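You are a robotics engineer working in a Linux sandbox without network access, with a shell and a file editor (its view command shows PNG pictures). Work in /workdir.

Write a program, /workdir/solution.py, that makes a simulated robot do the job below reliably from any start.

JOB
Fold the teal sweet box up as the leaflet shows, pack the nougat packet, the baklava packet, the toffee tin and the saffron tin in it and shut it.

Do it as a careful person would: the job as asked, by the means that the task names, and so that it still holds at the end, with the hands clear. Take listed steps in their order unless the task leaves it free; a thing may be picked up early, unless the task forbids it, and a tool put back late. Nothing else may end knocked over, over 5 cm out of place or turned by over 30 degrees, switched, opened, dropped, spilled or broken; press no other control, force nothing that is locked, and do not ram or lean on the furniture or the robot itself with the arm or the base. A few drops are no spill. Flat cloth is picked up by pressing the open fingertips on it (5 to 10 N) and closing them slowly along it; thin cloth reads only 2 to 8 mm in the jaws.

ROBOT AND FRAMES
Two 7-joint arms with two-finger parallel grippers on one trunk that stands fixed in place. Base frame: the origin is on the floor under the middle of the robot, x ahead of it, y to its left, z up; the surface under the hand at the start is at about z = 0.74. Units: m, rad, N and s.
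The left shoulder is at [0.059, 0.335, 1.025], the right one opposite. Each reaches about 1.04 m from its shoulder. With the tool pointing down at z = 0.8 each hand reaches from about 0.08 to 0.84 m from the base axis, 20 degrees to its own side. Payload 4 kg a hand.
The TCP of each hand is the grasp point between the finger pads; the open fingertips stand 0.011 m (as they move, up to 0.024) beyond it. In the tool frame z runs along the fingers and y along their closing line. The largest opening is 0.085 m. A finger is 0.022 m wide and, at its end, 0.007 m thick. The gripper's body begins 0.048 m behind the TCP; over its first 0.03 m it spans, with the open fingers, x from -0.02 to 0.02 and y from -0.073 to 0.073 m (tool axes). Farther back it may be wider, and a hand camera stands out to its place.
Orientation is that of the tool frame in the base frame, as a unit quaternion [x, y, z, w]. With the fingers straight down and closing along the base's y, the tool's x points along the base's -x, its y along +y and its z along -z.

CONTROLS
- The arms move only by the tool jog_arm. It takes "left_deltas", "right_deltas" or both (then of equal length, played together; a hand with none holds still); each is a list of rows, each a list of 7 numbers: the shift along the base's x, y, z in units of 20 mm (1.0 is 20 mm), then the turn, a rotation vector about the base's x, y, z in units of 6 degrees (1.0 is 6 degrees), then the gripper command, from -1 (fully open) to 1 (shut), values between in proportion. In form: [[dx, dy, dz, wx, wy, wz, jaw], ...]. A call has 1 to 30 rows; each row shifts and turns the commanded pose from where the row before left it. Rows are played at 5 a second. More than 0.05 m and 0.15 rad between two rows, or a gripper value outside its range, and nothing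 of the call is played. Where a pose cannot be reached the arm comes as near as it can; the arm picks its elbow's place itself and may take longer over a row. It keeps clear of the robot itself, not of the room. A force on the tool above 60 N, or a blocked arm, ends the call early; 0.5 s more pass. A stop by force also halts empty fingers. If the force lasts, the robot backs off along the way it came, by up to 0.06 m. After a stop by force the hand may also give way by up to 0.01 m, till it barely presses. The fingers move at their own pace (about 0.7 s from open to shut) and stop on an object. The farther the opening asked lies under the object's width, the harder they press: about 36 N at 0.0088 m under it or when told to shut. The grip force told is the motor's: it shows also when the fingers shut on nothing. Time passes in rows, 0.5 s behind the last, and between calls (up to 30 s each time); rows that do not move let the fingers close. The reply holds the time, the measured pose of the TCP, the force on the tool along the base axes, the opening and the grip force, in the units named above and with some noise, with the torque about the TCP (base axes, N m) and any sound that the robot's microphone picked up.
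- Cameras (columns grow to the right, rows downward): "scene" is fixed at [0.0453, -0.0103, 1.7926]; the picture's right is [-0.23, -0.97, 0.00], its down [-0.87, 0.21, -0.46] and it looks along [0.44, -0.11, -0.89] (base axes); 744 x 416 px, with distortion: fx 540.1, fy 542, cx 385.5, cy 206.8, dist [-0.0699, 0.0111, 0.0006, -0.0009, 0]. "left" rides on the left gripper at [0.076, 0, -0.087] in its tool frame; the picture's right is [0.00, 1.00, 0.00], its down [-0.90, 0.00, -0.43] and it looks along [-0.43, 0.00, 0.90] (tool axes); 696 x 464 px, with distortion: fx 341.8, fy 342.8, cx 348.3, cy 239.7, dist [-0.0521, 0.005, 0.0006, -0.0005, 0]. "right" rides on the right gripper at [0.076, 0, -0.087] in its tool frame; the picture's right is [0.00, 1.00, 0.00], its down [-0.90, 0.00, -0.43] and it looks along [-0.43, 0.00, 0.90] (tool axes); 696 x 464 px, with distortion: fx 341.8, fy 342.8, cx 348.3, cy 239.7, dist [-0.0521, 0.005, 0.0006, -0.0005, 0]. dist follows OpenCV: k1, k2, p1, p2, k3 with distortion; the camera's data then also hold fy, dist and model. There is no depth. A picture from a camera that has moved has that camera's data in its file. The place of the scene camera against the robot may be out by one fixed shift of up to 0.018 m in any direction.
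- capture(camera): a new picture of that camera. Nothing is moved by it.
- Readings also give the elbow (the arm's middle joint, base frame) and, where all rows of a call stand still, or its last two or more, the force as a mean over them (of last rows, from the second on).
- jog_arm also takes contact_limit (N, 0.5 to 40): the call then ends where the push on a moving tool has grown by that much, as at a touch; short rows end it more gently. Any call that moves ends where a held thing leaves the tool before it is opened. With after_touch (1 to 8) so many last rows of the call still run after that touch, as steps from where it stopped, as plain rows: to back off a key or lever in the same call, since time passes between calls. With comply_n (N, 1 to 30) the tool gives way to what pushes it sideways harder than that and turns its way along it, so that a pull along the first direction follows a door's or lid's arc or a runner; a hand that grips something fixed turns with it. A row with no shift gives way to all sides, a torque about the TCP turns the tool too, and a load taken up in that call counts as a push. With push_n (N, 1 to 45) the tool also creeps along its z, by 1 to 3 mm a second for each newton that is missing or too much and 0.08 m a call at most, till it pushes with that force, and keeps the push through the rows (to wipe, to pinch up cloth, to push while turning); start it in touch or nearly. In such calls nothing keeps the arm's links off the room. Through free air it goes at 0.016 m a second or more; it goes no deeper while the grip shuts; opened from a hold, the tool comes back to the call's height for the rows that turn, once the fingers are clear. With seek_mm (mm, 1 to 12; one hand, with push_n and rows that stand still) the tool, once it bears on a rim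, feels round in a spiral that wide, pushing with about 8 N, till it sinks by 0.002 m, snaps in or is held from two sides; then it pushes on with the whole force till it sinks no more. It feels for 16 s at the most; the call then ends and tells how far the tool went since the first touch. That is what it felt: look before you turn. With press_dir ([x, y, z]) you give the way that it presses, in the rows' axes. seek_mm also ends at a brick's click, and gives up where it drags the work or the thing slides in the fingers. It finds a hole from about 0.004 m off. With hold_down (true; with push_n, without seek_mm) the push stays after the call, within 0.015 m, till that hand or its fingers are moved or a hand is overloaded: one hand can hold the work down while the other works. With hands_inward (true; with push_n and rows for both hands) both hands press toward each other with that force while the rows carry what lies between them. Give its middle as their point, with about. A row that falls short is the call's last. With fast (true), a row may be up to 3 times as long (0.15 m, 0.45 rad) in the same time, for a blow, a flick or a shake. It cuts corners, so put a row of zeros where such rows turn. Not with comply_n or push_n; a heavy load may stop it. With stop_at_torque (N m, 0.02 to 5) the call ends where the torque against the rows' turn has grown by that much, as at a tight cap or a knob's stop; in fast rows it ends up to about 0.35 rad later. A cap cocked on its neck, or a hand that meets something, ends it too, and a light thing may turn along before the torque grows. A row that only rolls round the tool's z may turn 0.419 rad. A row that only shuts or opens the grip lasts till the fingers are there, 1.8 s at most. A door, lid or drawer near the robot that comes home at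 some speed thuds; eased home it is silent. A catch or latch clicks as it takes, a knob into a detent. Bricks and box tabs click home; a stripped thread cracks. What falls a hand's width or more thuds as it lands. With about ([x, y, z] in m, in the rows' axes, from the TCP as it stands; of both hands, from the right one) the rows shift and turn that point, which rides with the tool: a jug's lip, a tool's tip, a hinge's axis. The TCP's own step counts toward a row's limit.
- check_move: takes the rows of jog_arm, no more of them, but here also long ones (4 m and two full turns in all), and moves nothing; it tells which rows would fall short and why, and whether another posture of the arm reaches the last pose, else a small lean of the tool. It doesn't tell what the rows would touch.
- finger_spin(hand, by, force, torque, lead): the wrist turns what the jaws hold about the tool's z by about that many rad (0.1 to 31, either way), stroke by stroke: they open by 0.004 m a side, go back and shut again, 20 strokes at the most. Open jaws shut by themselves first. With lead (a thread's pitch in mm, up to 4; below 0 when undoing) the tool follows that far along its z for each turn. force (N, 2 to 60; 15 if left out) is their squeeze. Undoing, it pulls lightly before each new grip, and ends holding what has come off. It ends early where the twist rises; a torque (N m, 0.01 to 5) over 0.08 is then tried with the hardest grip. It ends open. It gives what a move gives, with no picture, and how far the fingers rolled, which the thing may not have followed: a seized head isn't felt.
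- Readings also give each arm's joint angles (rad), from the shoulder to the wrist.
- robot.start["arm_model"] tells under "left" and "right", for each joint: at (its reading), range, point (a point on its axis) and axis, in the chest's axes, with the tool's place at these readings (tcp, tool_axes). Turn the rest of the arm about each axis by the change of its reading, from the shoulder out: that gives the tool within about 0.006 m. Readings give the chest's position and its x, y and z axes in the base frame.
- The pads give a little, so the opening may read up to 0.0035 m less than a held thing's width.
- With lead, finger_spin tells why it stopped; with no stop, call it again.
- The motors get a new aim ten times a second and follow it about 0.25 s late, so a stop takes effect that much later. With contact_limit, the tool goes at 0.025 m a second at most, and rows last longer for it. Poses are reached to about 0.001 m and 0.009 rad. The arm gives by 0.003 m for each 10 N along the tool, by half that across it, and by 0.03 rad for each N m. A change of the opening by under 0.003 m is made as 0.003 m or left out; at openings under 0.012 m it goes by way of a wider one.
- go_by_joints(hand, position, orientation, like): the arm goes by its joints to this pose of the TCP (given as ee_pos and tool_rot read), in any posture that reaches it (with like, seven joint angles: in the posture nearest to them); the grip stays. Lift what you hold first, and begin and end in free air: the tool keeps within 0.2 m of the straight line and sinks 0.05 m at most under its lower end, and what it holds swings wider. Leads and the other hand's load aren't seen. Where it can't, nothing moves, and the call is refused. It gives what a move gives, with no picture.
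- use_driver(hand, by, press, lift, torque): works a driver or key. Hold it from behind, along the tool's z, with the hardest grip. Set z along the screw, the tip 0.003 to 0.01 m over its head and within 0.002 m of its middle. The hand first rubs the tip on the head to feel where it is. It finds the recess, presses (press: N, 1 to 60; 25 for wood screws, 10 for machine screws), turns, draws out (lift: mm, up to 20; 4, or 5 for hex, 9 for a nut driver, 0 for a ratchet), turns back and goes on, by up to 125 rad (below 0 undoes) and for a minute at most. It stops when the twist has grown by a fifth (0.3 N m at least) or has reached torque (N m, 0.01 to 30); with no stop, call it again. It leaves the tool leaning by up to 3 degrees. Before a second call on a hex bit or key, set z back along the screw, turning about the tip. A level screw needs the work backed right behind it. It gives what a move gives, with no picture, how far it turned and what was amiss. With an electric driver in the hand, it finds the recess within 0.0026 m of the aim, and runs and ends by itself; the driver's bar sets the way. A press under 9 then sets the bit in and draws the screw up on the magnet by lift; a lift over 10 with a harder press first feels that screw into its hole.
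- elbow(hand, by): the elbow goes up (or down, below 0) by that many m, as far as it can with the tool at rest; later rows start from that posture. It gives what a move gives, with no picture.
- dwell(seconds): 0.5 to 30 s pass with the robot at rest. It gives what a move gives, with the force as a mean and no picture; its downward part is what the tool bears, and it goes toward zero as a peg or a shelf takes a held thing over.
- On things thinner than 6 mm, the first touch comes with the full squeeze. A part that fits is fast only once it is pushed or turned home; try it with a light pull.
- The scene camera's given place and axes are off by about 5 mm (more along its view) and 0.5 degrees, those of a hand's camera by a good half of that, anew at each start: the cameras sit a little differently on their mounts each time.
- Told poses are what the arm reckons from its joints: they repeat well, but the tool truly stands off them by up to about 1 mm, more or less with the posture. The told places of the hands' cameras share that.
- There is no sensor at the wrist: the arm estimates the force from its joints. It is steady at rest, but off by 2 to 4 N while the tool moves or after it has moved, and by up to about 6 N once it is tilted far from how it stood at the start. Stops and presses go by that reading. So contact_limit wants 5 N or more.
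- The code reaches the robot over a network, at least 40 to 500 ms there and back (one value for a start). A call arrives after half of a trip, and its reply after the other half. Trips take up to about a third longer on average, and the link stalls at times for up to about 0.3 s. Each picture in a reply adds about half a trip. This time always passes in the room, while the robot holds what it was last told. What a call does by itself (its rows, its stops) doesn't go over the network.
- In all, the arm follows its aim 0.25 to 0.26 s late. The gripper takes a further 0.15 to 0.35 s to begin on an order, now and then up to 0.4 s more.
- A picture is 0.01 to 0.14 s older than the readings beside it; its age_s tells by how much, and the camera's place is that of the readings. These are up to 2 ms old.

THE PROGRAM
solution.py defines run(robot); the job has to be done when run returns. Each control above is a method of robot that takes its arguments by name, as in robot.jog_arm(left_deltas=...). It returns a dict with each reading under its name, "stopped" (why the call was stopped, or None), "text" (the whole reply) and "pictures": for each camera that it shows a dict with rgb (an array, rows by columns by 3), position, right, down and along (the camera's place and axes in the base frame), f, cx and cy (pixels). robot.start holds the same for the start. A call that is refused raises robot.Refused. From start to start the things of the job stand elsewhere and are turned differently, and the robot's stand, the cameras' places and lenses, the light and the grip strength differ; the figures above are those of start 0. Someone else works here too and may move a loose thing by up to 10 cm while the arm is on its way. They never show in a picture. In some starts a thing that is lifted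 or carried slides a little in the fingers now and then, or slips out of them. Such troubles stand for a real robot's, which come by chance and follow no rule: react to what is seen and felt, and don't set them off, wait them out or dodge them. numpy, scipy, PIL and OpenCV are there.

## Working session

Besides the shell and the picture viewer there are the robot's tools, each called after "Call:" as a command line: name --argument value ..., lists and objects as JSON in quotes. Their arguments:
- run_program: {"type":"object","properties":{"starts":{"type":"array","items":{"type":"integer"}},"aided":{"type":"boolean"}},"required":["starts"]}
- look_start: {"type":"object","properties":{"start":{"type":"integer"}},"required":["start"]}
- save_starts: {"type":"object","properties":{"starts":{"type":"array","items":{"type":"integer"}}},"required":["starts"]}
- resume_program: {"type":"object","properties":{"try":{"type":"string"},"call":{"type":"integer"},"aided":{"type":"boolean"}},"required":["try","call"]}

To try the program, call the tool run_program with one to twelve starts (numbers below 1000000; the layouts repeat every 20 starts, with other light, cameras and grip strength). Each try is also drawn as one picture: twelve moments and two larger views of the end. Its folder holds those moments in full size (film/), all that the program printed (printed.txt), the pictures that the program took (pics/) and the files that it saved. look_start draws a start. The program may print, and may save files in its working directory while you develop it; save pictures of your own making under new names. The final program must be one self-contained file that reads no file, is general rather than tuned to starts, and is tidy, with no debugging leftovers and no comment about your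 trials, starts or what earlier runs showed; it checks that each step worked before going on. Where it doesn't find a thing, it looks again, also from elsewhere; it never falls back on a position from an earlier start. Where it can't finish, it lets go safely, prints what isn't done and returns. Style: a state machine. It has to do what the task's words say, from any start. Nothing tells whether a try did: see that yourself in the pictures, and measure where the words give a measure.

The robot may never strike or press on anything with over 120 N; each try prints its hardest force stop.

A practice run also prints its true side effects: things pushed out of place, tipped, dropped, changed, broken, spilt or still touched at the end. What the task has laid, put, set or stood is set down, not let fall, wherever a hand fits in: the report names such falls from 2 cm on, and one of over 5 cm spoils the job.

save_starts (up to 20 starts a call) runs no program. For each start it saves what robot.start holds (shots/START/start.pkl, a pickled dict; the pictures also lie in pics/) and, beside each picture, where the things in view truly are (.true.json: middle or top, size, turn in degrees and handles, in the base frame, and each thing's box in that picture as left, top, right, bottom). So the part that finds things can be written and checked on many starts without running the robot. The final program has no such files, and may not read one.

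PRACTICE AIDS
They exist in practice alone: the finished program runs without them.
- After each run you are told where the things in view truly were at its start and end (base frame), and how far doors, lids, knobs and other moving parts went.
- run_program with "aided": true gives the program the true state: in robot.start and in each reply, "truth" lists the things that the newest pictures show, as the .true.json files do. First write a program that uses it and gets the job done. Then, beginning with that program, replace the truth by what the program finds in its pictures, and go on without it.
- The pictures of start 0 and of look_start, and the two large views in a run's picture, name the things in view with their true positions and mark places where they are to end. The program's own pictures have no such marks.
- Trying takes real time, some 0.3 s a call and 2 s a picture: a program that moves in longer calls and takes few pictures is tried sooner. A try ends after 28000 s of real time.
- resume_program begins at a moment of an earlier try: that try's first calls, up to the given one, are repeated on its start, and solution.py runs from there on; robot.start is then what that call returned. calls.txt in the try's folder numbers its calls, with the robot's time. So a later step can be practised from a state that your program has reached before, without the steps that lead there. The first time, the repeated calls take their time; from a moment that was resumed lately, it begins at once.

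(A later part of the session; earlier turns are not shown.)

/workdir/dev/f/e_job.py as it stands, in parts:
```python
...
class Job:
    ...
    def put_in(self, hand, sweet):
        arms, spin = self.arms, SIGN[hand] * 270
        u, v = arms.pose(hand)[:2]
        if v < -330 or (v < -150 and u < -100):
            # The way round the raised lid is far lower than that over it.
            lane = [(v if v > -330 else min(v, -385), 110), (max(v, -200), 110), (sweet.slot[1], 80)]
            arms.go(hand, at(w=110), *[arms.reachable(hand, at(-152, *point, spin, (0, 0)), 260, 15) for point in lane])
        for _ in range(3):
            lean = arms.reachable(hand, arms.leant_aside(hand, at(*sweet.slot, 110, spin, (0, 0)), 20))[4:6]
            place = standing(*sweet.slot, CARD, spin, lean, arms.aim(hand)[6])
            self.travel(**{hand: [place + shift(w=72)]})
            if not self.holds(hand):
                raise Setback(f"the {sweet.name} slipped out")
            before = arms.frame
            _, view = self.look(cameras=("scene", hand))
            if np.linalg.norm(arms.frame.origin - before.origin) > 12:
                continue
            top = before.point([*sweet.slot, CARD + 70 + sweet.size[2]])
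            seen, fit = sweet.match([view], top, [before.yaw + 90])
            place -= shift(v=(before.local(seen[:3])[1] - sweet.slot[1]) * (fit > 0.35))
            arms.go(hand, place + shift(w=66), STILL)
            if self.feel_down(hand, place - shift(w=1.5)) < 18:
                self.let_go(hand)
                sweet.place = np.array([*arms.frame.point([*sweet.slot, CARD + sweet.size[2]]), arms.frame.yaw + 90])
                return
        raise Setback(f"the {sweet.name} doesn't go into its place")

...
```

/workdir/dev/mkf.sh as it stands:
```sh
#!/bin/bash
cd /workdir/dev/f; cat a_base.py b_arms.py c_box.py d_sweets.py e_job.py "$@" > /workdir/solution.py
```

```bash
cd /workdir/dev; sed -n 300,408p f/e_job.py; cat f/h.py
```

```text
        arms.go(L, grip(wall, slope, 20, 8), grip(wall, slope), STILL, STILL, jaw=14)
        self.check_pinch(L, "the inner wall")
        self.folding = {"front wall": 33}
        pull = [grip(*angles) for angles in ((12, 68), (24, 75), (36, 82), (50, 88), (62, 92), (74, 95)) if angles[0] > wall]
        arms.go(L, *pull, STILL, grip(52, 92), grip(32, 88), grip(32, 88, gap=26), STILL, STILL, grip(32, 88, 70, 26))
        self.check_fold(20)
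        return "roll_over"

    def check_pinch(self, hand, what):
        if not 1.5 < self.arms.gap(hand) < 6:
            raise Setback(f"the fingers missed {what}")

    def side_grip(self, s, v):
        """The right hand's pose on a side wall that stands upright."""
        return self.arms.leant_aside(R, at(s * 96.5, v, 18, -270, (0, -20), 0), 40)

    def roll_over(self):
        """The left finger rolls the front wall over the ears, while the right hand stands each side upright in turn."""
        arms = self.arms

        def pinch(s, pose, press):
            arms.go(R, pose + shift(16 * s, -20, 65, 44), pose + shift(u=16 * s, gap=44))
            arms.go(R, pose + shift(u=2 * s, gap=9), pose, STILL, STILL, arms.loaded(R, pose, press * UP), jaw=12)
            self.check_pinch(R, "the side wall")

        def release(pose):
            arms.go(R, pose, pose + shift(gap=22), STILL, STILL, pose + shift(0, -15, 65, 22))
        near, far = self.side_grip(-1, -20), self.side_grip(1, -55)
        self.travel(left=self.leaning(35, 4, (180, 75, 25)), right=[near + shift(-16, -20, 65, 44)])
        arms.raise_elbows(*HANDS)
        self.look()
        arms.go(L, *self.leaning(35, 4, (168, 34, 33), (166, 32, 33)))
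        pinch(-1, near, 10)
        arms.go(L, *self.leaning(35, 4, (146, 30, 35), (135, 38, 35), (121, 47, 35), (105, 55, 34), (88, 62, 31)), step=18)
        arms.go(L, *self.leaning(35, 4, (70, 64, 25), (58, 62, 20), (53, 59, 18)), step=14)
        release(near)
        pinch(1, far, 0)
        arms.go(L, *self.leaning(35, 4, (51, 50, 18), (49, 40, 18)), step=8)
        release(far)
        self.folding = {name: self.box[name] for name in LOCKED}
        self.look(dict(LOCKED, **{"wall top": 65, "inner wall": 40}))
        return "lock"

    def lock(self):
        """The left jaws bite the doubled wall together, and the right finger presses its tabs into their slots."""
        arms, clicks = self.arms, self.arms.clicks
        lean_u = arms.reachable(L, at(55, 75, 15, 180, (12, 0)))[4]

        def bite(inner, outer, w, lean=0):
            return jaws(55, (inner + outer) / 2, w + 11 * abs(sind(lean_u)), 180, (lean_u, lean), outer - inner)

        def finger(v, w, lean=(-10, -20)):
            return arms.reachable(R, at(-54, v, w, -270, lean, 0))
        hold, top = Hold(arms, R, -38, 5, force=20), finger(88, 59, (-20, -18))
        try:
            arms.move(left=[at(lean=(max(lean_u, 4), 22))],
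                      right=[at(0, -70, 100, gap=0), finger(10, 85), finger(46, 62), finger(47, 38)])
            arms.go(L, at(35, 50, 52), at(50, 72, 80, 180, (lean_u, 8)), bite(44, 99, 75), STILL, STILL, bite(44, 99, 54), bite(44, 98, 40))
            arms.move(left=[bite(44, 97, 36), bite(47, 95, 28), bite(52, 94, 22)], right=[finger(48, 30), finger(50, 22), finger(54, 15)])
            arms.move(left=[STILL, bite(56, 94, 17, -2), bite(61, 94, 13, -5), bite(66, 94, 9, -7)],
                      right=[finger(35, 16), hold.above(8), hold.above(0), hold.against()])
            for _ in range(4):
                arms.go(L, bite(86, 86, 10, -7), STILL, STILL)
                arms.go(L, bite(86, 86, 11, 4), bite(86, 86, 12, 15), STILL, swing=6)
                arms.go(L, bite(88, 88, 11), STILL)
                if arms.gap(L) < 11:
                    break
            arms.go(R, hold.above(0), hold.above(60), top + shift(w=14), top)
            for force in (30, 42, 42):
                arms.move(left=[STILL, at(gap=13), STILL, STILL, STILL], right=[arms.loaded(R, top - shift(w=5), force * UP)])
                if arms.clicks > clicks:
                    break
                arms.go(L, at(gap=0), STILL, STILL, STILL)
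            arms.go(L, at(gap=26), STILL, STILL)
            arms.move(left=[STILL, at(w=85)], right=[top, top + shift(w=30)])
        except Setback as setback:
            if arms.clicks == clicks:
                raise Setback(str(setback), "roll_over")
            self.back_off()
        if arms.clicks == clicks:
            raise Setback("the tabs didn't click", "roll_over")
        self.box.firm, self.folding = LOCKED, {}
        return "back_ears"

    def back_ears(self):
        arms = self.arms

        def finger(s, angle, off=15, w=24):
            u, v = 96.5 - 40 * sind(angle) + off * cosd(angle), -88 - 40 * cosd(angle) - off * sind(angle)
            return arms.reachable(R, at(s * u, v, w, -180, (0, -10), 0))
        hold = Hold(arms, L, 0, 42, 22)
        if arms.aim(R)[3] < -200:
            arms.go(R, at(w=100), at(-110, -60, 110, lean=(0, 0), gap=0), at(-130, -140, 110))
            arms.go(R, at(spin=-180), swing=23)
        for s, name in ((-1, "near back ear"), (1, "far back ear")):
            if self.box[name] > 75:
                continue
            self.approach(left=[hold.above(20)], right=[finger(s, 0, 24, 75)])
            self.folding = {name: 90}
            arms.move(left=[hold.above(0), hold.against()], right=[STILL, finger(s, 0, 24)])
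            arms.go(R, *[finger(s, a) for a in (0, 30, 60, 90, 120)], finger(s, 150, 13), finger(s, 172, 8), STILL, step=24)
            arms.go(R, finger(s, 140), finger(s, 100), finger(s, 75, 18), finger(s, 75, 18, 75))
            self.check_fold(75)
        return "near_wing"

    def near_wing(self):
        self.fold_wing("near wing", -1, [at(60, -260, 100, -180, (0, 0), 0), at(-150, -300, 100, -180, (0, 0), 0)])
        return "far_wing"


# ===== dev harness
import pickle, time, sys
_log = open('log.txt', 'w'); _looks = open('looks.pkl', 'wb')
def print(*a): _log.write(' '.join(str(x) for x in a) + '\n'); _log.flush()
I = lambda a, n=0: ",".join(f"{x:.{n}f}" for x in np.round(a, n) + 0.0)
TN = {n: "teal sweet box " + n.replace("far", "left").replace("near", "right").replace("wing", "lid wing").replace("flap", "lid flap") for n in ANGLE}
SH = {n: "".join(w[0] for w in n.split()).replace("f", "F", n.startswith("far")) if n != "flap" else "fl" for n in ANGLE}
PIV = {"": (0, 0), "inner wall": (0, 170), "wall top": (0, 143.1), "front wall": (0, 115.8), "lid": (0, -226.2), "back wall": (0, -116), "lid flap": (0, -332.1),
       "left lid wing": (110.5, -229.5), "right lid wing": (-110.5, -229.5), "left front ear": (120.5, 117.3), "right front ear": (-120.5, 117.3),
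       "left side": (120.9, 0), "right side": (-120.9, 0), "left back ear": (120.3, -115.5), "right back ear": (-120.3, -115.5)}
class Spy:
    def __init__(s, robot):
        s.r, s.start, s.Refused, s.truth, s.shown, s.fresh, s.n = robot, robot.start, robot.Refused, {}, {}, {}, 0
        s.note(robot.start)
    def note(s, r):
        s.clock = r.get("clock", getattr(s, "clock", 0))
        if "clock" in r: s.last = r
        for t in r.get("truth") or []: s.truth[t["name"]] = t; s.fresh[t["name"]] = s.clock
        extra = [e for e in r["text"].split("\n") if e and not e.startswith(("clock", "left_", "right_", "chest", "stop", "left joints", "right joints", "hardest", "elbow", "picture", "truth"))]
        extra = [e for e in extra if not e.endswith("as far as the arm can: row 1")]
        if extra and s.n and "clock" in r: print("   NOTE", " / ".join(extra)[:300])
        if r.get("stopped"): print("   STOP", r["stopped"][:110])
    def __getattr__(s, name):
        def call(**kw):
            r = getattr(s.r, name)(**kw); s.n += 1; s.note(r)
            if name == "capture":
                pickle.dump(("capture", s.n, kw["camera"], {k: v for k, v in {**s.last, **r}.items() if k not in ("pictures", "text")}), _looks); _looks.flush()
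            return r
        return call
    def frame(s):
        a, b = [], []
        for k, uv in PIV.items():
            t = s.truth.get(("teal sweet box " + k).strip())
            if t and s.fresh[t["name"]] > s.clock - 1.5 and abs(t["centre"][2] - 0.7455) < 0.0012: a.append(uv); b.append(np.array(t["centre"][:2]) * 1000)
        t = s.truth.get("teal sweet box")
        if not t: return None
        if len(a) < 3: return np.array([t["centre"][0] * 1000, t["centre"][1] * 1000, 743.6, t["yaw"] % 360 - 180])
        a, b = np.array(a), np.array(b); ac, bc = a - a.mean(0), b - b.mean(0)
        th = np.degrees(np.arctan2((ac[:, 0] * bc[:, 1] - ac[:, 1] * bc[:, 0]).sum(), (ac * bc).sum()))
        return np.array([*(b.mean(0) - turn([0, 0, th])[:2, :2] @ a.mean(0)), 743.6, th])
    def angles(s):
        now = {SH[n]: round(s.truth[t]["now"]) for n, t in TN.items() if t in s.truth}
        out = " ".join(f"{k}={v}" for k, v in now.items() if abs(v - s.shown.get(k, 0)) > 1)
        s.shown.update({k: v for k, v in now.items() if abs(v - s.shown.get(k, 0)) > 1})
        return out
_move = Arms.move
def move(self, left=(), right=(), **kw):
    try: _move(self, left, right, **kw)
    finally:
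        s = self.robot; r = self.readings; f = sys._getframe(1)
        if f.f_code.co_name == "go": f = f.f_back
        print(f" {s.n} t{r['clock']:.0f} {f.f_code.co_name[:9]}", *[f"{h[0]} {I(self.pose(h)[:3])} d{I(self.give(h))} F{I(np.array(r[h + '_ft_force']) @ self.frame.axes)}" + (f" g{self.gap(h):.1f}/{r[h + '_gripper_force']:.0f}" if self.gap(h) > 0.5 else "") for h, w in zip(HANDS, (left, right)) if len(w)], s.angles())
Arms.move = move
_follow, _fit = Box.follow, Box.fit
def fit(self, *a): q = _fit(self, *a); self.quality += q; return q
Box.fit = fit
def follow(self, views, expected):
    s = JOB.robot; t0 = time.process_time()
    pickle.dump(("follow", s.n, [v.name for v in views], self.state.copy(), self.covariance.copy(), dict(self.firm), expected, s.frame(), {n: s.truth[t]["now"] for n, t in TN.items() if t in s.truth}), _looks); _looks.flush()
    self.quality = []; ok = _follow(self, views, expected); tf = s.frame()
    off = "" if tf is None else " ".join(f"{SH[n]}:{self[n]:.0f}/{s.truth[t]['now']:.0f}" for n, t in TN.items() if t in s.truth and (n in expected or abs(self[n] - s.truth[t]["now"]) > 7))
    print(f"  LOOK {s.n} ok={ok} q{self.quality} cpu{time.process_time() - t0:.2f}", "at " + I(self.state[:4]), "" if tf is None else "err " + I(self.state[:4] - tf, 1), off if tf is not None else " ".join(f"{SH[n]}:{self[n]:.0f}" for n in expected))
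    return ok
Box.follow = follow
_find, _cand = Sweet.find, Sweet.candidates
def cand(self, *a): self.debug = _cand(self, *a); return self.debug
Sweet.candidates = cand
def find(self, views, middle, half, floor, *a):
    s = JOB.robot
    pickle.dump(("find", s.n, [v.name for v in views], self.name, np.array(middle), half, floor, JOB.box.state.copy(), dict(JOB.balances), s.truth.get(self.name)), _looks); _looks.flush()
    ok = _find(self, views, middle, half, floor, *a); t = s.truth.get(self.name)
    def err(p):
        if not t: return I(p)
        e = p[[0, 1, 3]] - [*(np.array(t["centre"][:2]) * 1000), t["yaw"]]; e[2] = 0 if self.round else (e[2] + 90) % 180 - 90; return "e" + I(e)
    print(f"  FIND {s.n} {self.name[:3]} {ok}", *[("*" if p is self.place else "") + f"{err(p)} f{f:.2f} m{m:.2f}" for p, f, m in self.debug], "" if not t else f"true {I(JOB.box.frame.local(np.array(t['centre']) * 1000))} y{t['yaw']} t{t.get('tilt')}")
    return ok
Sweet.find = find
_match = Sweet.match
def match(self, views, spot, *a):
    p, f = _match(self, views, spot, *a); t = JOB.robot.truth.get(self.name)
    if a: print(f"  HELD {self.name[:3]} seen {I(p[:3] - spot, 1)} f{f:.2f}", "" if not t else f"true {I(np.array(t['centre']) * 1000 + self.size[2] / 2 * UP - spot, 1)} t{t.get('tilt')}")
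    return p, f
Sweet.match = match
def traced(name):
    f = getattr(Job, name)
    def g(self):
        print(f"== {name} call {self.robot.n} t{self.robot.clock:.0f}")
        return NEXT.get(name, lambda j, n: n)(self, f(self))
    setattr(Job, name, g)
for _n in Job.STEPS: traced(_n)
NEXT = {}
def begin(job): pass
def run(robot):
    global JOB
    JOB = Job(Spy(robot)); begin(JOB)
    try: JOB.run()
    except Exception:
        import traceback; print(traceback.format_exc())
```

```bash
cd /workdir/dev; cat f/c_box.py f/d_sweets.py
```

```text
# ---------------------------------------------------------------- seeing the box

def mirrored(half):
    return half + [(-u, v) for u, v in reversed(half)]


def blank():
    """The panels of the flat blank: name -> (parent, point on the crease, way out, outline)."""
    panels = {
        "base": (None, (0, 0), (0, 1), mirrored([(96.5, -91.8), (96.5, 91.5)])),
        "front wall": ("base", (0, 91.5), (0, 1), mirrored([(97, 91.5), (97, 139.7)])),
        "wall top": ("front wall", (0, 139.7), (0, 1), mirrored([(94, 139.7), (94, 146.3)])),
        "inner wall": ("wall top", (0, 146.3), (0, 1), mirrored(
            [(93, 146.3), (91, 193.5), (69, 193.5), (67, 197), (37, 197), (35, 193.5)])),
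        "back wall": ("base", (0, -91.8), (0, -1), mirrored([(96.5, -139.7), (96.5, -91.8)])),
        "lid": ("back wall", (0, -139.7), (0, -1), mirrored([(92, -312.7), (92, -139.7)])),
        "flap": ("lid", (0, -312.7), (0, -1), mirrored([(75.5, -352), (87, -312.7)])),
    }
    for end, s in (("near", -1), ("far", 1)):
        def side(*outline):
            return [(s * u, v) for u, v in outline[::s]]
        panels[end + " side"] = ("base", (s * 96.5, 0), (s, 0), side(
            (96.5, -88), (143.8, -88), (143.8, 88), (96.5, 88)))
        panels[end + " front ear"] = (end + " side", (0, 88), (0, 1), side(
            (99, 88), (142, 88), (142, 129), (132, 149), (99, 149)))
        panels[end + " back ear"] = (end + " side", (0, -88), (0, -1), side(
            (99.7, -142.7), (132, -142.7), (142, -123), (142, -88), (99.7, -88)))
        panels[end + " wing"] = ("lid", (s * 92, 0), (s, 0), side(
            (92, -305.6), (132, -290), (132, -189), (124, -173), (116, -161), (107, -151), (99, -146.3), (92, -145)))
    return panels


PANELS = blank()
NAMES = list(PANELS)
ANGLE = {name: 3 + i for i, name in enumerate(NAMES) if i}
MOUNT = {name: slice(18 + 6 * i, 24 + 6 * i) for i, name in enumerate(("scene", L, R))}


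def lineage(name):
    return [name] + lineage(PANELS[name][0]) if PANELS[name][0] else []


MOVED_BY = np.array([[joint in lineage(name) for joint in ANGLE] for name in NAMES])


class View:
    """A picture with its camera, and what is teal, not teal or hidden by the robot in it."""

    def __init__(self, name, picture, limbs):
        self.name, self.rgb = name, np.asarray(picture["rgb"], np.float32)
        self.told = np.array(picture["position"]) * 1000, np.array([picture[k] for k in ("right", "down", "along")])
        self.focal = np.array([picture["f"], picture.get("fy", picture["f"])])
        self.centre = np.array([picture["cx"], picture["cy"]])
        self.dist = picture.get("dist", [0] * 5)
        self.mount(np.zeros(6))
        self.balance = np.ones(3, np.float32)
        red, green, blue = cv2.split(cv2.GaussianBlur(self.rgb, (0, 0), 0.8))
        bright = cv2.max(red, cv2.max(green, blue))
        self.chroma = (green + blue) / 2 - red
        self.tealness = (cv2.min(green, blue) - red) / (bright + 15)
        self.hidden = np.zeros(red.shape, np.uint8)
        pixels, depths = self.project(limbs[:, :3])
        for pixel, depth, radius in zip(pixels, depths, limbs[:, 3]):
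            if depth > radius + 5 and np.abs(pixel).max() < 1500:
                cv2.circle(self.hidden, (int(pixel[0]), int(pixel[1])), int(self.focal[0] * radius / depth), 1, -1)
        teal = (self.tealness > 0.2) & (bright > 40)
        self.vote = np.where(teal, 1, np.where((self.hidden > 0) | (bright < 40), 0, -1)).astype(np.float32)

    def mount(self, error):
        place, axes = self.told
        self.place, self.axes = place + error[:3] @ axes, turn(error[3:]).T @ axes

    def project(self, points):
        """Pixels and depths of points of the base frame."""
        seen = (points - self.place) @ self.axes.T
        depth = seen[..., 2]
        x, y = np.moveaxis(seen[..., :2] / np.maximum(depth, 15)[..., None], -1, 0)
        k1, k2, p1, p2, k3 = self.dist
        r2 = np.minimum(x * x + y * y, 2.5)
        gain = 1 + r2 * (k1 + r2 * (k2 + r2 * k3))
        bent = [x * gain + 2 * p1 * x * y + p2 * (r2 + 2 * x * x), y * gain + p1 * (r2 + 2 * y * y) + 2 * p2 * x * y]
        return np.stack(bent, -1) * self.focal + self.centre, depth

    @staticmethod
    def sample(image, pixels, outside=0):
        return cv2.remap(image, pixels.astype(np.float32), None, cv2.INTER_LINEAR, borderValue=(outside,) * 3)

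    def plan(self, image, middle, half, step):
        """The image as seen from above, on the level rectangle of those half widths about middle."""
        x, y = np.meshgrid(*(np.arange(-h, h + step / 2, step) for h in half * np.ones(2)), indexing="ij")
        pixels, depth = self.project(np.stack([x, y, 0 * x], -1) + middle)
        return self.sample(image, np.where(depth[..., None] > 30, pixels, -9))


class Shape:
    """The box at one state: where its panels and creases are in the base frame."""

    def __init__(self, state):
        frame = Frame(*state[:4])
        self.placing, self.creases = {None: (frame.axes, frame.origin)}, []
        for name, (parent, crease, out, _) in PANELS.items():
            axes, origin = self.placing[parent]
            if parent:
                crease, axis = np.array([*crease, CARD / 2]), np.array([out[1], -out[0], 0])
                self.creases.append((axes @ crease + origin, axes @ axis))
                fold = turn(axis * state[ANGLE[name]])
                axes, origin = axes @ fold, axes @ (crease - fold @ crease) + origin
            self.placing[name] = axes, origin

    def faces(self, view):
        """The rim points of the face that each panel turns to the camera, with their ways out and panels."""
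        points, outward = [], []
        for name in NAMES:
            axes, origin = self.placing[name]
            inside = (view.place - origin) @ axes[:, 2] > CARD / 2
            points.append(RIMS[name][0] @ axes[:, :2].T + origin + inside * CARD * axes[:, 2])
            outward.append(RIMS[name][1] @ axes[:, :2].T)
        return np.vstack(points), np.vstack(outward)

    def silhouette(self, view, points=None):
        pixels, depth = view.project(self.faces(view)[0] if points is None else points)
        image = np.zeros(view.vote.shape, np.uint8)
        fixed = np.round(np.clip(pixels, -3000, 3000) * 8).astype(np.int32)
        for part in RIM_PARTS:
            cv2.fillPoly(image, [fixed[part]], 1, shift=3)
        return image


def rim(outline, step=7):
    """Points along an anticlockwise outline, and the way out at each (none at the corners)."""
    points, outward = [], []
    for a, b in zip(np.array(outline, float), np.roll(outline, -1, 0)):
        length = np.linalg.norm(b - a)
        count = int(length // step)
        points += [a] + [a + (b - a) * (i + 0.5) / count for i in range(count)]
        outward += [(0, 0)] + [((b - a)[1] / length, (a - b)[0] / length)] * count
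    return np.array(points), np.array(outward)


RIMS = {name: rim(panel[3]) for name, panel in PANELS.items()}
RIM_PANEL = np.concatenate([np.full(len(RIMS[name][0]), i) for i, name in enumerate(NAMES)])
RIM_PARTS = [np.flatnonzero(RIM_PANEL == i) for i in range(len(NAMES))]


class Box:
    """A running estimate of the box's place, its crease angles and the cameras' mounting errors."""

    def __init__(self):
        self.state = np.concatenate([[550, 0, 742, 0], np.zeros(32)])
        spread = [0, 0, 6, 0] + [0] * 14 + [7, 7, 10, 0.6, 0.6, 0.6] + [3, 3, 4, 0.35, 0.35, 0.35] * 2
        self.covariance = np.diag(np.square(spread, dtype=float))
        self.firm = {}   # angles of the creases that are locked

    @property
    def frame(self):
        return Frame(*self.state[:4])

    def __getitem__(self, name):
        return self.state[ANGLE[name]]

    def __setitem__(self, name, angle):
        self.state[ANGLE[name]] = angle

    def loosen(self, index, spread):
        self.covariance[index, :] = self.covariance[:, index] = 0
        self.covariance[index, index] = spread ** 2

    def agreement(self, views, state):
        """The area (mm2) of teal inside the box's silhouettes, less that of anything else."""
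        shape, total = Shape(state), 0
        for view in views:
            scale = np.linalg.norm(view.place - state[:3]) / view.focal[0]
            total += cv2.sumElems(view.vote * shape.silhouette(view))[0] * scale ** 2
        return total

    def edges(self, view, state, reach):
        """How far the teal's edge lies off the model's along its silhouette, and how that changes with the state."""
        view.mount(state[MOUNT[view.name]])
        shape = Shape(state)
        points, outward = shape.faces(view)
        silhouette = shape.silhouette(view, points)
        pixels, depth = view.project(points)
        slopes = np.stack([view.project(points + e)[0] - pixels for e in np.eye(3)], -1)
        normal = np.cross(outward, [shape.placing[name][0][:, 2] for name in np.array(NAMES)[RIM_PANEL]])
        along = np.einsum("nij,nj->ni", slopes, normal)
        across = along[:, ::-1] * (1, -1) / np.maximum(np.linalg.norm(along, axis=1), 1e-9)[:, None]
        across *= np.sign(np.einsum("nij,nj,ni->n", slopes, outward, across))[:, None]
        scale = view.focal[0] / np.maximum(depth, 40)
        beyond = (pixels + across * np.maximum(2.5 * scale, 2)[:, None])[None]
        free = (view.sample(silhouette, beyond)[0] == 0) & (view.sample(view.hidden, beyond, 1)[0] == 0)
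        keep = np.flatnonzero(free & across.any(1) & (depth > 40))
        if not len(keep):
            return np.zeros(0), np.zeros((0, len(state))), np.zeros(0), 0
        points, pixels, across, scale = points[keep], pixels[keep], across[keep], scale[keep]
        pitch = np.maximum(reach * scale / 12, 0.6)
        steps = np.arange(-16, 17)
        line = pixels[:, None] + steps[:, None] * (across * pitch[:, None])[:, None]
        chroma, tealness = view.sample(view.chroma, line), view.sample(view.tealness, line)
        fall = chroma[:, 2:-4] - chroma[:, 4:-2]
        fits = (tealness[:, :-8] > 0.22) & (tealness[:, 8:] < 0.18)
        best = np.argmax(fall[:, 1:-1] * fits * np.exp(-(steps[4:-4] / 12) ** 2), 1)
        rows = np.arange(len(keep))
        before, peak, after = (fall[rows, best + i] for i in range(3))
        found = fits[rows, best] & (peak > 3) & (peak >= before) & (peak >= after)
        offset = (best - 12 + 0.5 * (after - before) / np.maximum(2 * peak - before - after, 1e-6)) * pitch
        slope = np.einsum("nij,ni->nj", slopes[keep], across)

        def swing(centre, axis):
            return np.radians(np.cross(points - centre, slope) @ axis)
        change = np.zeros((len(keep), len(state)))
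        change[:, :3], change[:, 3] = slope, swing(state[:3], UP)
        change[:, 4:18] = np.transpose([swing(*crease) for crease in shape.creases]) * MOVED_BY[RIM_PANEL[keep]]
        change[:, MOUNT[view.name]] = -np.hstack([slope @ view.axes.T, swing(view.place, view.axes.T)])
        noise = np.hypot(0.35, 0.5 * scale)
        return (offset / noise)[found], (change / noise[:, None])[found], (offset / scale)[found], len(keep)

    def fit(self, views, reaches=(14, 9, 6, 4, 3)):
        """Updates the estimate by the edges in the views; tells how many edge points agree, and of how many."""
        prior, state = self.state, self.state.copy()
        for reach in reaches:
            offset, change, miss, count = zip(*(self.edges(view, state, reach) for view in views))
            offset, change, miss = map(np.concatenate, (offset, change, miss))
            weight = 0.15 / (1 + (2.5 * miss / reach) ** 2) ** 2
            information = change.T @ (change * weight[:, None])
            posterior = np.linalg.solve(np.eye(len(state)) + self.covariance @ information, self.covariance)
            state = prior + posterior @ (change.T @ (weight * offset) + information @ (state - prior))
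        self.state, self.covariance = state, posterior
        for view in views:
            view.mount(state[MOUNT[view.name]])
        return int(np.sum(np.abs(miss) < 2)), sum(count)

    def follow(self, views, expected):
        """Brings the estimate up to date after a step that should have left these crease angles."""
        for name, angle in self.firm.items():
            self[name] = angle
        before = self.state.copy()
        for name, angle in expected.items():
            self[name] = angle
        for index, spread in ((0, 12), (1, 12), (3, 3)):
            self.loosen(index, spread)
        for name, index in ANGLE.items():
            self.loosen(index, 0.7 if name in self.firm else 10 if name in expected else 4 if abs(self[name]) > 3 else 0.7)
        goal, covariance, tries = self.state, self.covariance, []
        for half, yaws in ((0, ()), (132, range(-36, 37, 4))):
            self.state, self.covariance = goal.copy(), covariance
            if half:
                self.search(views, half, yaws)
            if expected:
                undone = (before - goal) * (np.arange(len(goal)) >= 4)
                share = max((0, 0.25, 0.5, 0.75, 1, -0.2),
                            key=lambda f: self.agreement(views, self.state + f * undone) - 250 * abs(f))
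                self.state = self.state + share * undone
            if self["back wall"] > 5:
                self.search_lid(views)
            good, count = self.fit(views)
            tries.append((good, count, self.state, self.covariance))
            if good > max(40, 0.62 * count):
                break
        good, count, self.state, self.covariance = max(tries, key=lambda result: result[0])
        if good < max(25, 0.35 * count):
            self.state, self.covariance = before, covariance
            return False
        return True

    def search_lid(self, views):
        """The raised lid swings freely: tries its angles all over, and keeps a pair that matches clearly better."""
        indices = [ANGLE["back wall"], ANGLE["lid"]]

        def posed(angles):
            state = self.state.copy()
            state[indices] = angles
            return state
        pairs = [(15, 0), (30, 0), (30, 15), (42, 20), (42, 40), (53, 57), (65, 35), (70, 70), (88, 45), (88, 72), (89, 92)]
        best = max(pairs, key=lambda pair: self.agreement(views, posed(pair)))
        best = max((np.add(best, (a, b)) for a in (-7, 0, 7) for b in (-8, 0, 8)),
                   key=lambda pair: self.agreement(views, posed(pair)))
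        if self.agreement(views, posed(best)) > self.agreement(views, self.state) + 600:
            self.state, self.covariance = posed(best), self.covariance.copy()
            for index in indices:
                self.loosen(index, 10)

    def take_height(self, z, spread=0.4):
        """Corrects the estimate by a touch of the mat."""
        gain = self.covariance[:, 2] / (self.covariance[2, 2] + spread ** 2)
        self.state = self.state + gain * (z - self.state[2])
        self.covariance = self.covariance - np.outer(gain, self.covariance[2])

    def end_calibration(self):
        for index in (2, *range(18, 36)):
            self.loosen(index, 0)

    def rims(self):
        """Points along the edges of all panels, in the box frame."""
        shape = Shape(np.concatenate([np.zeros(4), self.state[4:]]))
        return np.vstack([RIMS[name][0] @ shape.placing[name][0][:, :2].T + shape.placing[name][1] for name in NAMES])

    def height_along(self, way):
        """The height of the box's highest edge near that way of the box frame."""
        points = self.rims()
        track = np.vstack([np.linspace(a[:2], b[:2], 12) for a, b in zip(way, way[1:])])
        near = np.linalg.norm(points[:, None, :2] - track, axis=2).min(1) < 75
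        return points[near, 2].max(initial=0)

    def grey_balance(self, view):
        """The gains that make the mat round the box grey, or None where too little of it shows."""
        inside = Shape(self.state).silhouette(view)
        ring = cv2.dilate(inside, np.ones((19, 19), np.uint8)) > cv2.dilate(inside, np.ones((9, 9), np.uint8))
        colours = view.rgb[ring & (view.vote < 0)]
        if len(colours) < 800:
            return None
        grey = np.median(colours, 0)
        return grey.mean() / grey

    def search(self, views, half, yaws):
        """Moves the estimate to where the box's shape matches the teal best, within half of where it is."""
        step, best = 6, (-np.inf, None)
        middle = self.state[:3] + 10 * UP
        votes = [view.plan(view.vote, middle, 372 + half // step * step, step) for view in views]
        for yaw in yaws:
            state = self.state + np.eye(36)[3] * yaw
            shape = Shape(state)
            match = sum(cv2.matchTemplate(vote, view.plan(shape.silhouette(view).astype(np.float32), middle, 372, step), cv2.TM_CCORR)
                        for view, vote in zip(views, votes))
            state[:2] += (np.array(np.unravel_index(match.argmax(), match.shape)) - half // step) * step
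            best = max(best, (match.max(), state), key=lambda pair: pair[0])
        self.state = best[1]


def limbs(readings, own=None):
    """Balls (x, y, z, radius) that cover the robot's arms and hands."""
    balls = []
    for hand in HANDS:
        axes = Rotation.from_quat(readings[hand + "_tool_rot"]).as_matrix()
        tcp, elbow = (np.array(readings[hand + key]) * 1000 for key in ("_ee_pos", "_elbow"))
        half = readings[hand + "_finger_gap"] * 500

        def tool(x, y, z, radius):
            return [*(tcp + axes @ (x, y, z)), radius]
        chains = [[tool(0, s * (half + 3), 16, 14), tool(0, s * (half + 12), -22, 20), tool(0, s * 56, -55, 24)] for s in (-1, 1)]
        chains.append([tool(0, 0, -52, 34), tool(0, 0, -85, 50)])
        if hand != own:
            chains.append([tool(0, 0, -110, 55), tool(0, 0, TIP - WRIST, 72), [*elbow, 78], [*SHOULDER[hand], 75]])
            chains.append([tool(80, 0, -100, 36), tool(70, 0, -165, 48)])
        for chain in chains:
            balls += [np.linspace(a, b, 10) for a, b in zip(chain, chain[1:])]
    return np.vstack(balls)



# ------------------------------------------------------------- seeing the sweets

# name -> size, how much a colour is that of its top, and its place (u, v) in the box
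SWEETS = {
    "nougat packet": ((85, 42, 20), lambda r, g, b: (g - np.maximum(r, b) - 0.005) / 0.08, (35, -35)),
    "toffee tin": ((52, 52, 19), lambda r, g, b: (np.minimum(r, 1.2 * g) - b - 0.25) / 0.2, (37, 42)),
    "baklava packet": ((75, 46, 20), lambda r, g, b: (np.minimum(r - b, r - 2 * g + b) - 0.05) / 0.2, (-35, -36)),
    "saffron tin": ((52, 52, 19), lambda r, g, b: (np.minimum(b - r, r - g) - 0.01) / 0.08, (-37, 39)),
}


def difference(one, other, shade):
    """How unlike two colours are, from 0 to 1; shade is the weight of their brightness."""
    a, b = one.mean(-1) + 20, other.mean(-1) + 20
    change = np.linalg.norm((one + 20) / a[..., None] - (other + 20) / b[..., None], axis=-1)
    change += shade * np.abs(a - b) / (a + b)
    return change / (change + 0.18)


class Sweet:
    """A packet or tin. Its place is the middle (x, y, z) of its top and its yaw, in the base frame."""

    def __init__(self, name):
        self.name, (self.size, self.tint, self.slot) = name, SWEETS[name]
        self.round = self.size[0] == self.size[1]
        if self.round:
            angles = np.arange(0, 360, 10)
            outward = np.stack([cosd(angles), sind(angles)], 1)
            points = outward * self.size[0] / 2
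        else:
            points, outward = rim(np.array(mirrored([(1, -1), (1, 1)])) * self.size[:2] / 2)
        self.points, self.outward = (np.pad(p[outward.any(1)], ((0, 0), (0, 1))) for p in (points, outward))
        self.place = None     # as last seen
        self.ruled_out = []   # places where a close look didn't show it

    def rim(self):
        """Points round its top, where it was last seen."""
        return Frame(*self.place).point(self.points)

    def cue(self, view):
        """How much each pixel has the sweet's colour, from 0 to 1."""
        red, green, blue = cv2.split(cv2.GaussianBlur(view.rgb, (0, 0), 0.8) * view.balance)
        bright = cv2.max(red, cv2.max(green, blue)) + 25
        teal = cv2.dilate((view.tealness > 0.16).astype(np.uint8), np.ones((3, 3), np.uint8))
        return np.clip(self.tint(red / bright, green / bright, blue / bright), 0, 1) * (1 - teal)

    def spots(self, views, middle, half):
        """The likeliest places within half of middle, and how likely: patches of the colour on a plain ground."""
        step, colour, pattern, seen, half = 4, 0, 0, 0, half * np.ones(2)
        for view in views:
            visible = view.plan((view.hidden == 0).astype(np.float32), middle, half + 80, step)
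            grey = np.log(view.plan(view.rgb[..., 1], middle, half + 80, step) + 30)
            colour += view.plan(self.cue(view), middle, half + 80, step) * visible
            pattern += (np.abs(grey - cv2.medianBlur(grey, 5)) > 0.04) * visible
            seen += visible
        colour, pattern = colour / np.maximum(seen, 1), pattern / np.maximum(seen, 1)

        def ring(image):
            return 1.7 * cv2.blur(image, (39, 39)) - 0.7 * cv2.blur(image, (25, 25))
        plain = np.clip(1.6 - 4 * ring(pattern), 0, 1)
        match = ((cv2.blur(colour, (11, 11)) - 2 * ring(colour)) * plain)[20:-20, 20:-20].copy()
        spots = []
        for _ in range(3):
            i, j = np.unravel_index(match.argmax(), match.shape)
            if match[i, j] > 0.04:
                spots.append((middle + (i * step - half[0], j * step - half[1], 0), match[i, j]))
            cv2.circle(match, (int(j), int(i)), 15, 0, -1)
        return spots

    def contrast(self, views, places, blur):
        """For each place, how clearly the pictures show the sweet's outline there, with a plain ground beyond it."""
        cos, sin = cosd(places[:, 3:]), sind(places[:, 3:])

        def turned(p):
            return np.stack([p[:, 0] * cos - p[:, 1] * sin, p[:, 0] * sin + p[:, 1] * cos, p[:, 2] * cos], -1)
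        top, outward = turned(self.points) + places[:, None, :3], turned(self.outward)
        clear = seen = 0
        for view in views:
            margin = max(blur, 1.3 * np.linalg.norm(view.place - top[0, 0]) / view.focal[0])
            edge = top - self.size[2] * UP * (np.sum((view.place - top) * outward, -1, keepdims=True) > 0)
            probes = (edge, -margin), (edge, margin), (edge, margin + 6), (top, -margin), (top, margin)
            pixels = [view.project(points + off * outward)[0] for points, off in probes]
            inner, outer, beyond, on_top, off_top = (view.sample(view.rgb, p) for p in pixels)
            visible = view.sample(view.hidden, pixels[1], 1) == 0
            score = 0.7 * (difference(inner, outer, 1.5) - difference(outer, beyond, 0))
            score += 0.3 * difference(on_top, off_top, 1.5)
            clear, seen = clear + (score * visible).mean(1), seen + visible.mean(1)
        return clear / np.maximum(seen, 0.6)

    def match(self, views, spot, yaws=range(-90, 90, 9)):
        """The place about that spot where the outline fits best, and how well it fits."""
        best, stages = np.array([[*spot, 0]]), (
            (4, 3, [0], yaws), (1, 1.5, (-2, 0, 2), (-4, 0, 4)), (1, 0.75, [0], (-2, 0, 2)))
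        for count, step, rises, turns in stages:
            shifts = np.arange(-count, count + 1) * step
            grid = np.stack(np.meshgrid(shifts, shifts, rises, [0] if self.round else turns), -1)
            places = (best[:, None] + grid.reshape(-1, 4)).reshape(-1, 4)
            fits = self.contrast(views, places, max(0.75 * step, 1.2))
            best = places[np.argsort(-fits)[:12]]
        return best[0], fits.max()

    def suits(self, views, place):
        """Whether the top at that place has, however pale, this sweet's colour and not that of its like in shape."""
        points = Frame(*place).point(np.vstack([self.points * share for share in (0.2, 0.4, 0.6, 0.8)]))
        colours = []
        for view in views:
            pixels = view.project(points)[0][None]
            colours += list(view.sample(view.rgb, pixels)[view.sample(view.hidden, pixels, 1) == 0] * view.balance)
        if not colours:
            return False
        colour = np.mean(colours, 0)
        alike = [tint for size, tint, _ in SWEETS.values() if (size[0] == size[1]) == self.round]
        return self.tint is max(alike, key=lambda tint: tint(*colour / (colour.max() + 25)))

    def candidates(self, views, middle, half, floor):
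        spots = self.spots(views, np.array([*middle[:2], floor + self.size[2]]), half)
        if self.place is not None:
            spots.append(((*self.place[:2], floor + self.size[2]), 0.1))
        return [(*self.match(views, spot), colour) for spot, colour in spots]

    def find(self, views, middle, half, floor):
        """Looks for the sweet, standing at the height floor within half of middle; tells whether it is there."""
        found = [(fit * colour ** 0.3, place) for place, fit, colour in self.candidates(views, middle, half, floor)
                 if self.suits(views, place) and all(np.linalg.norm((place - other)[:2]) > 25 for other in self.ruled_out)]
        score, place = max(found, key=lambda pair: pair[0], default=(0, None))
        if score > 0.21:
            self.place = place
        return score > 0.21
```

```bash
cd /workdir/dev; sed -i 's/(fit > 0.35)/(fit > 0.25)/' f/e_job.py; ./mkf.sh h.py; python3 -c "import ast;ast.parse(open('/workdir/solution.py').read())"; cat sm.py; nproc
```

```text
"""Compact summary of a run's logs."""
import sys,glob,re
runs=sorted(glob.glob('/workdir/runs/*')); n=sys.argv[1] if len(sys.argv)>1 else runs[-1].split('/')[-1][:3]
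for d in sorted(glob.glob(f'/workdir/runs/{n}_*')):
    try: L=open(d+'/log.txt').read().split('\n')
    except FileNotFoundError: print(d,'no log'); continue
    print('##',d.split('/')[-1]); st=''; A={}; last=''; marks=[]
    for l in L:
        if l.startswith('=='): st=l.split()[1]; marks.append(f"{st[:6]}@{l.split()[3]}")
        elif re.match(r' \d+ t',l): last=l.split()[0]; A.update(dict(re.findall(r'(\w+)=(-?\d+)',l)))
        elif l.startswith('  LOOK'):
            e=re.search(r'err (\S+)',l); bad=[m for m in re.findall(r'(\w+):(-?\d+)/(-?\d+)',l) if m[0] not in('wt','iw') and abs(int(m[1])-int(m[2]))>12]
            if 'ok=False' in l or e and max(abs(float(x)) for x in e[1].split(','))>3.2 and st!='survey' or bad and st not in('roll_over','lift_lid','back_wall'): print('   ',st,l.strip()[:150])
        elif l.startswith('  FIND'):
            e=re.search(r'\*e(\S+)',l)
            if st=='pack' and (' False ' in l or e and max(abs(float(x)) for x in e[1].split(','))>4.5): print('   ',l.strip()[:150])
        elif l.strip(): print('   ',st,last,l.strip().replace('; the commanded pose is now the measured one','')[:140])
    if '-m' in sys.argv: print('   ',*marks)
    print('    END',' '.join(f'{k}={v}' for k,v in A.items()))
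2
```

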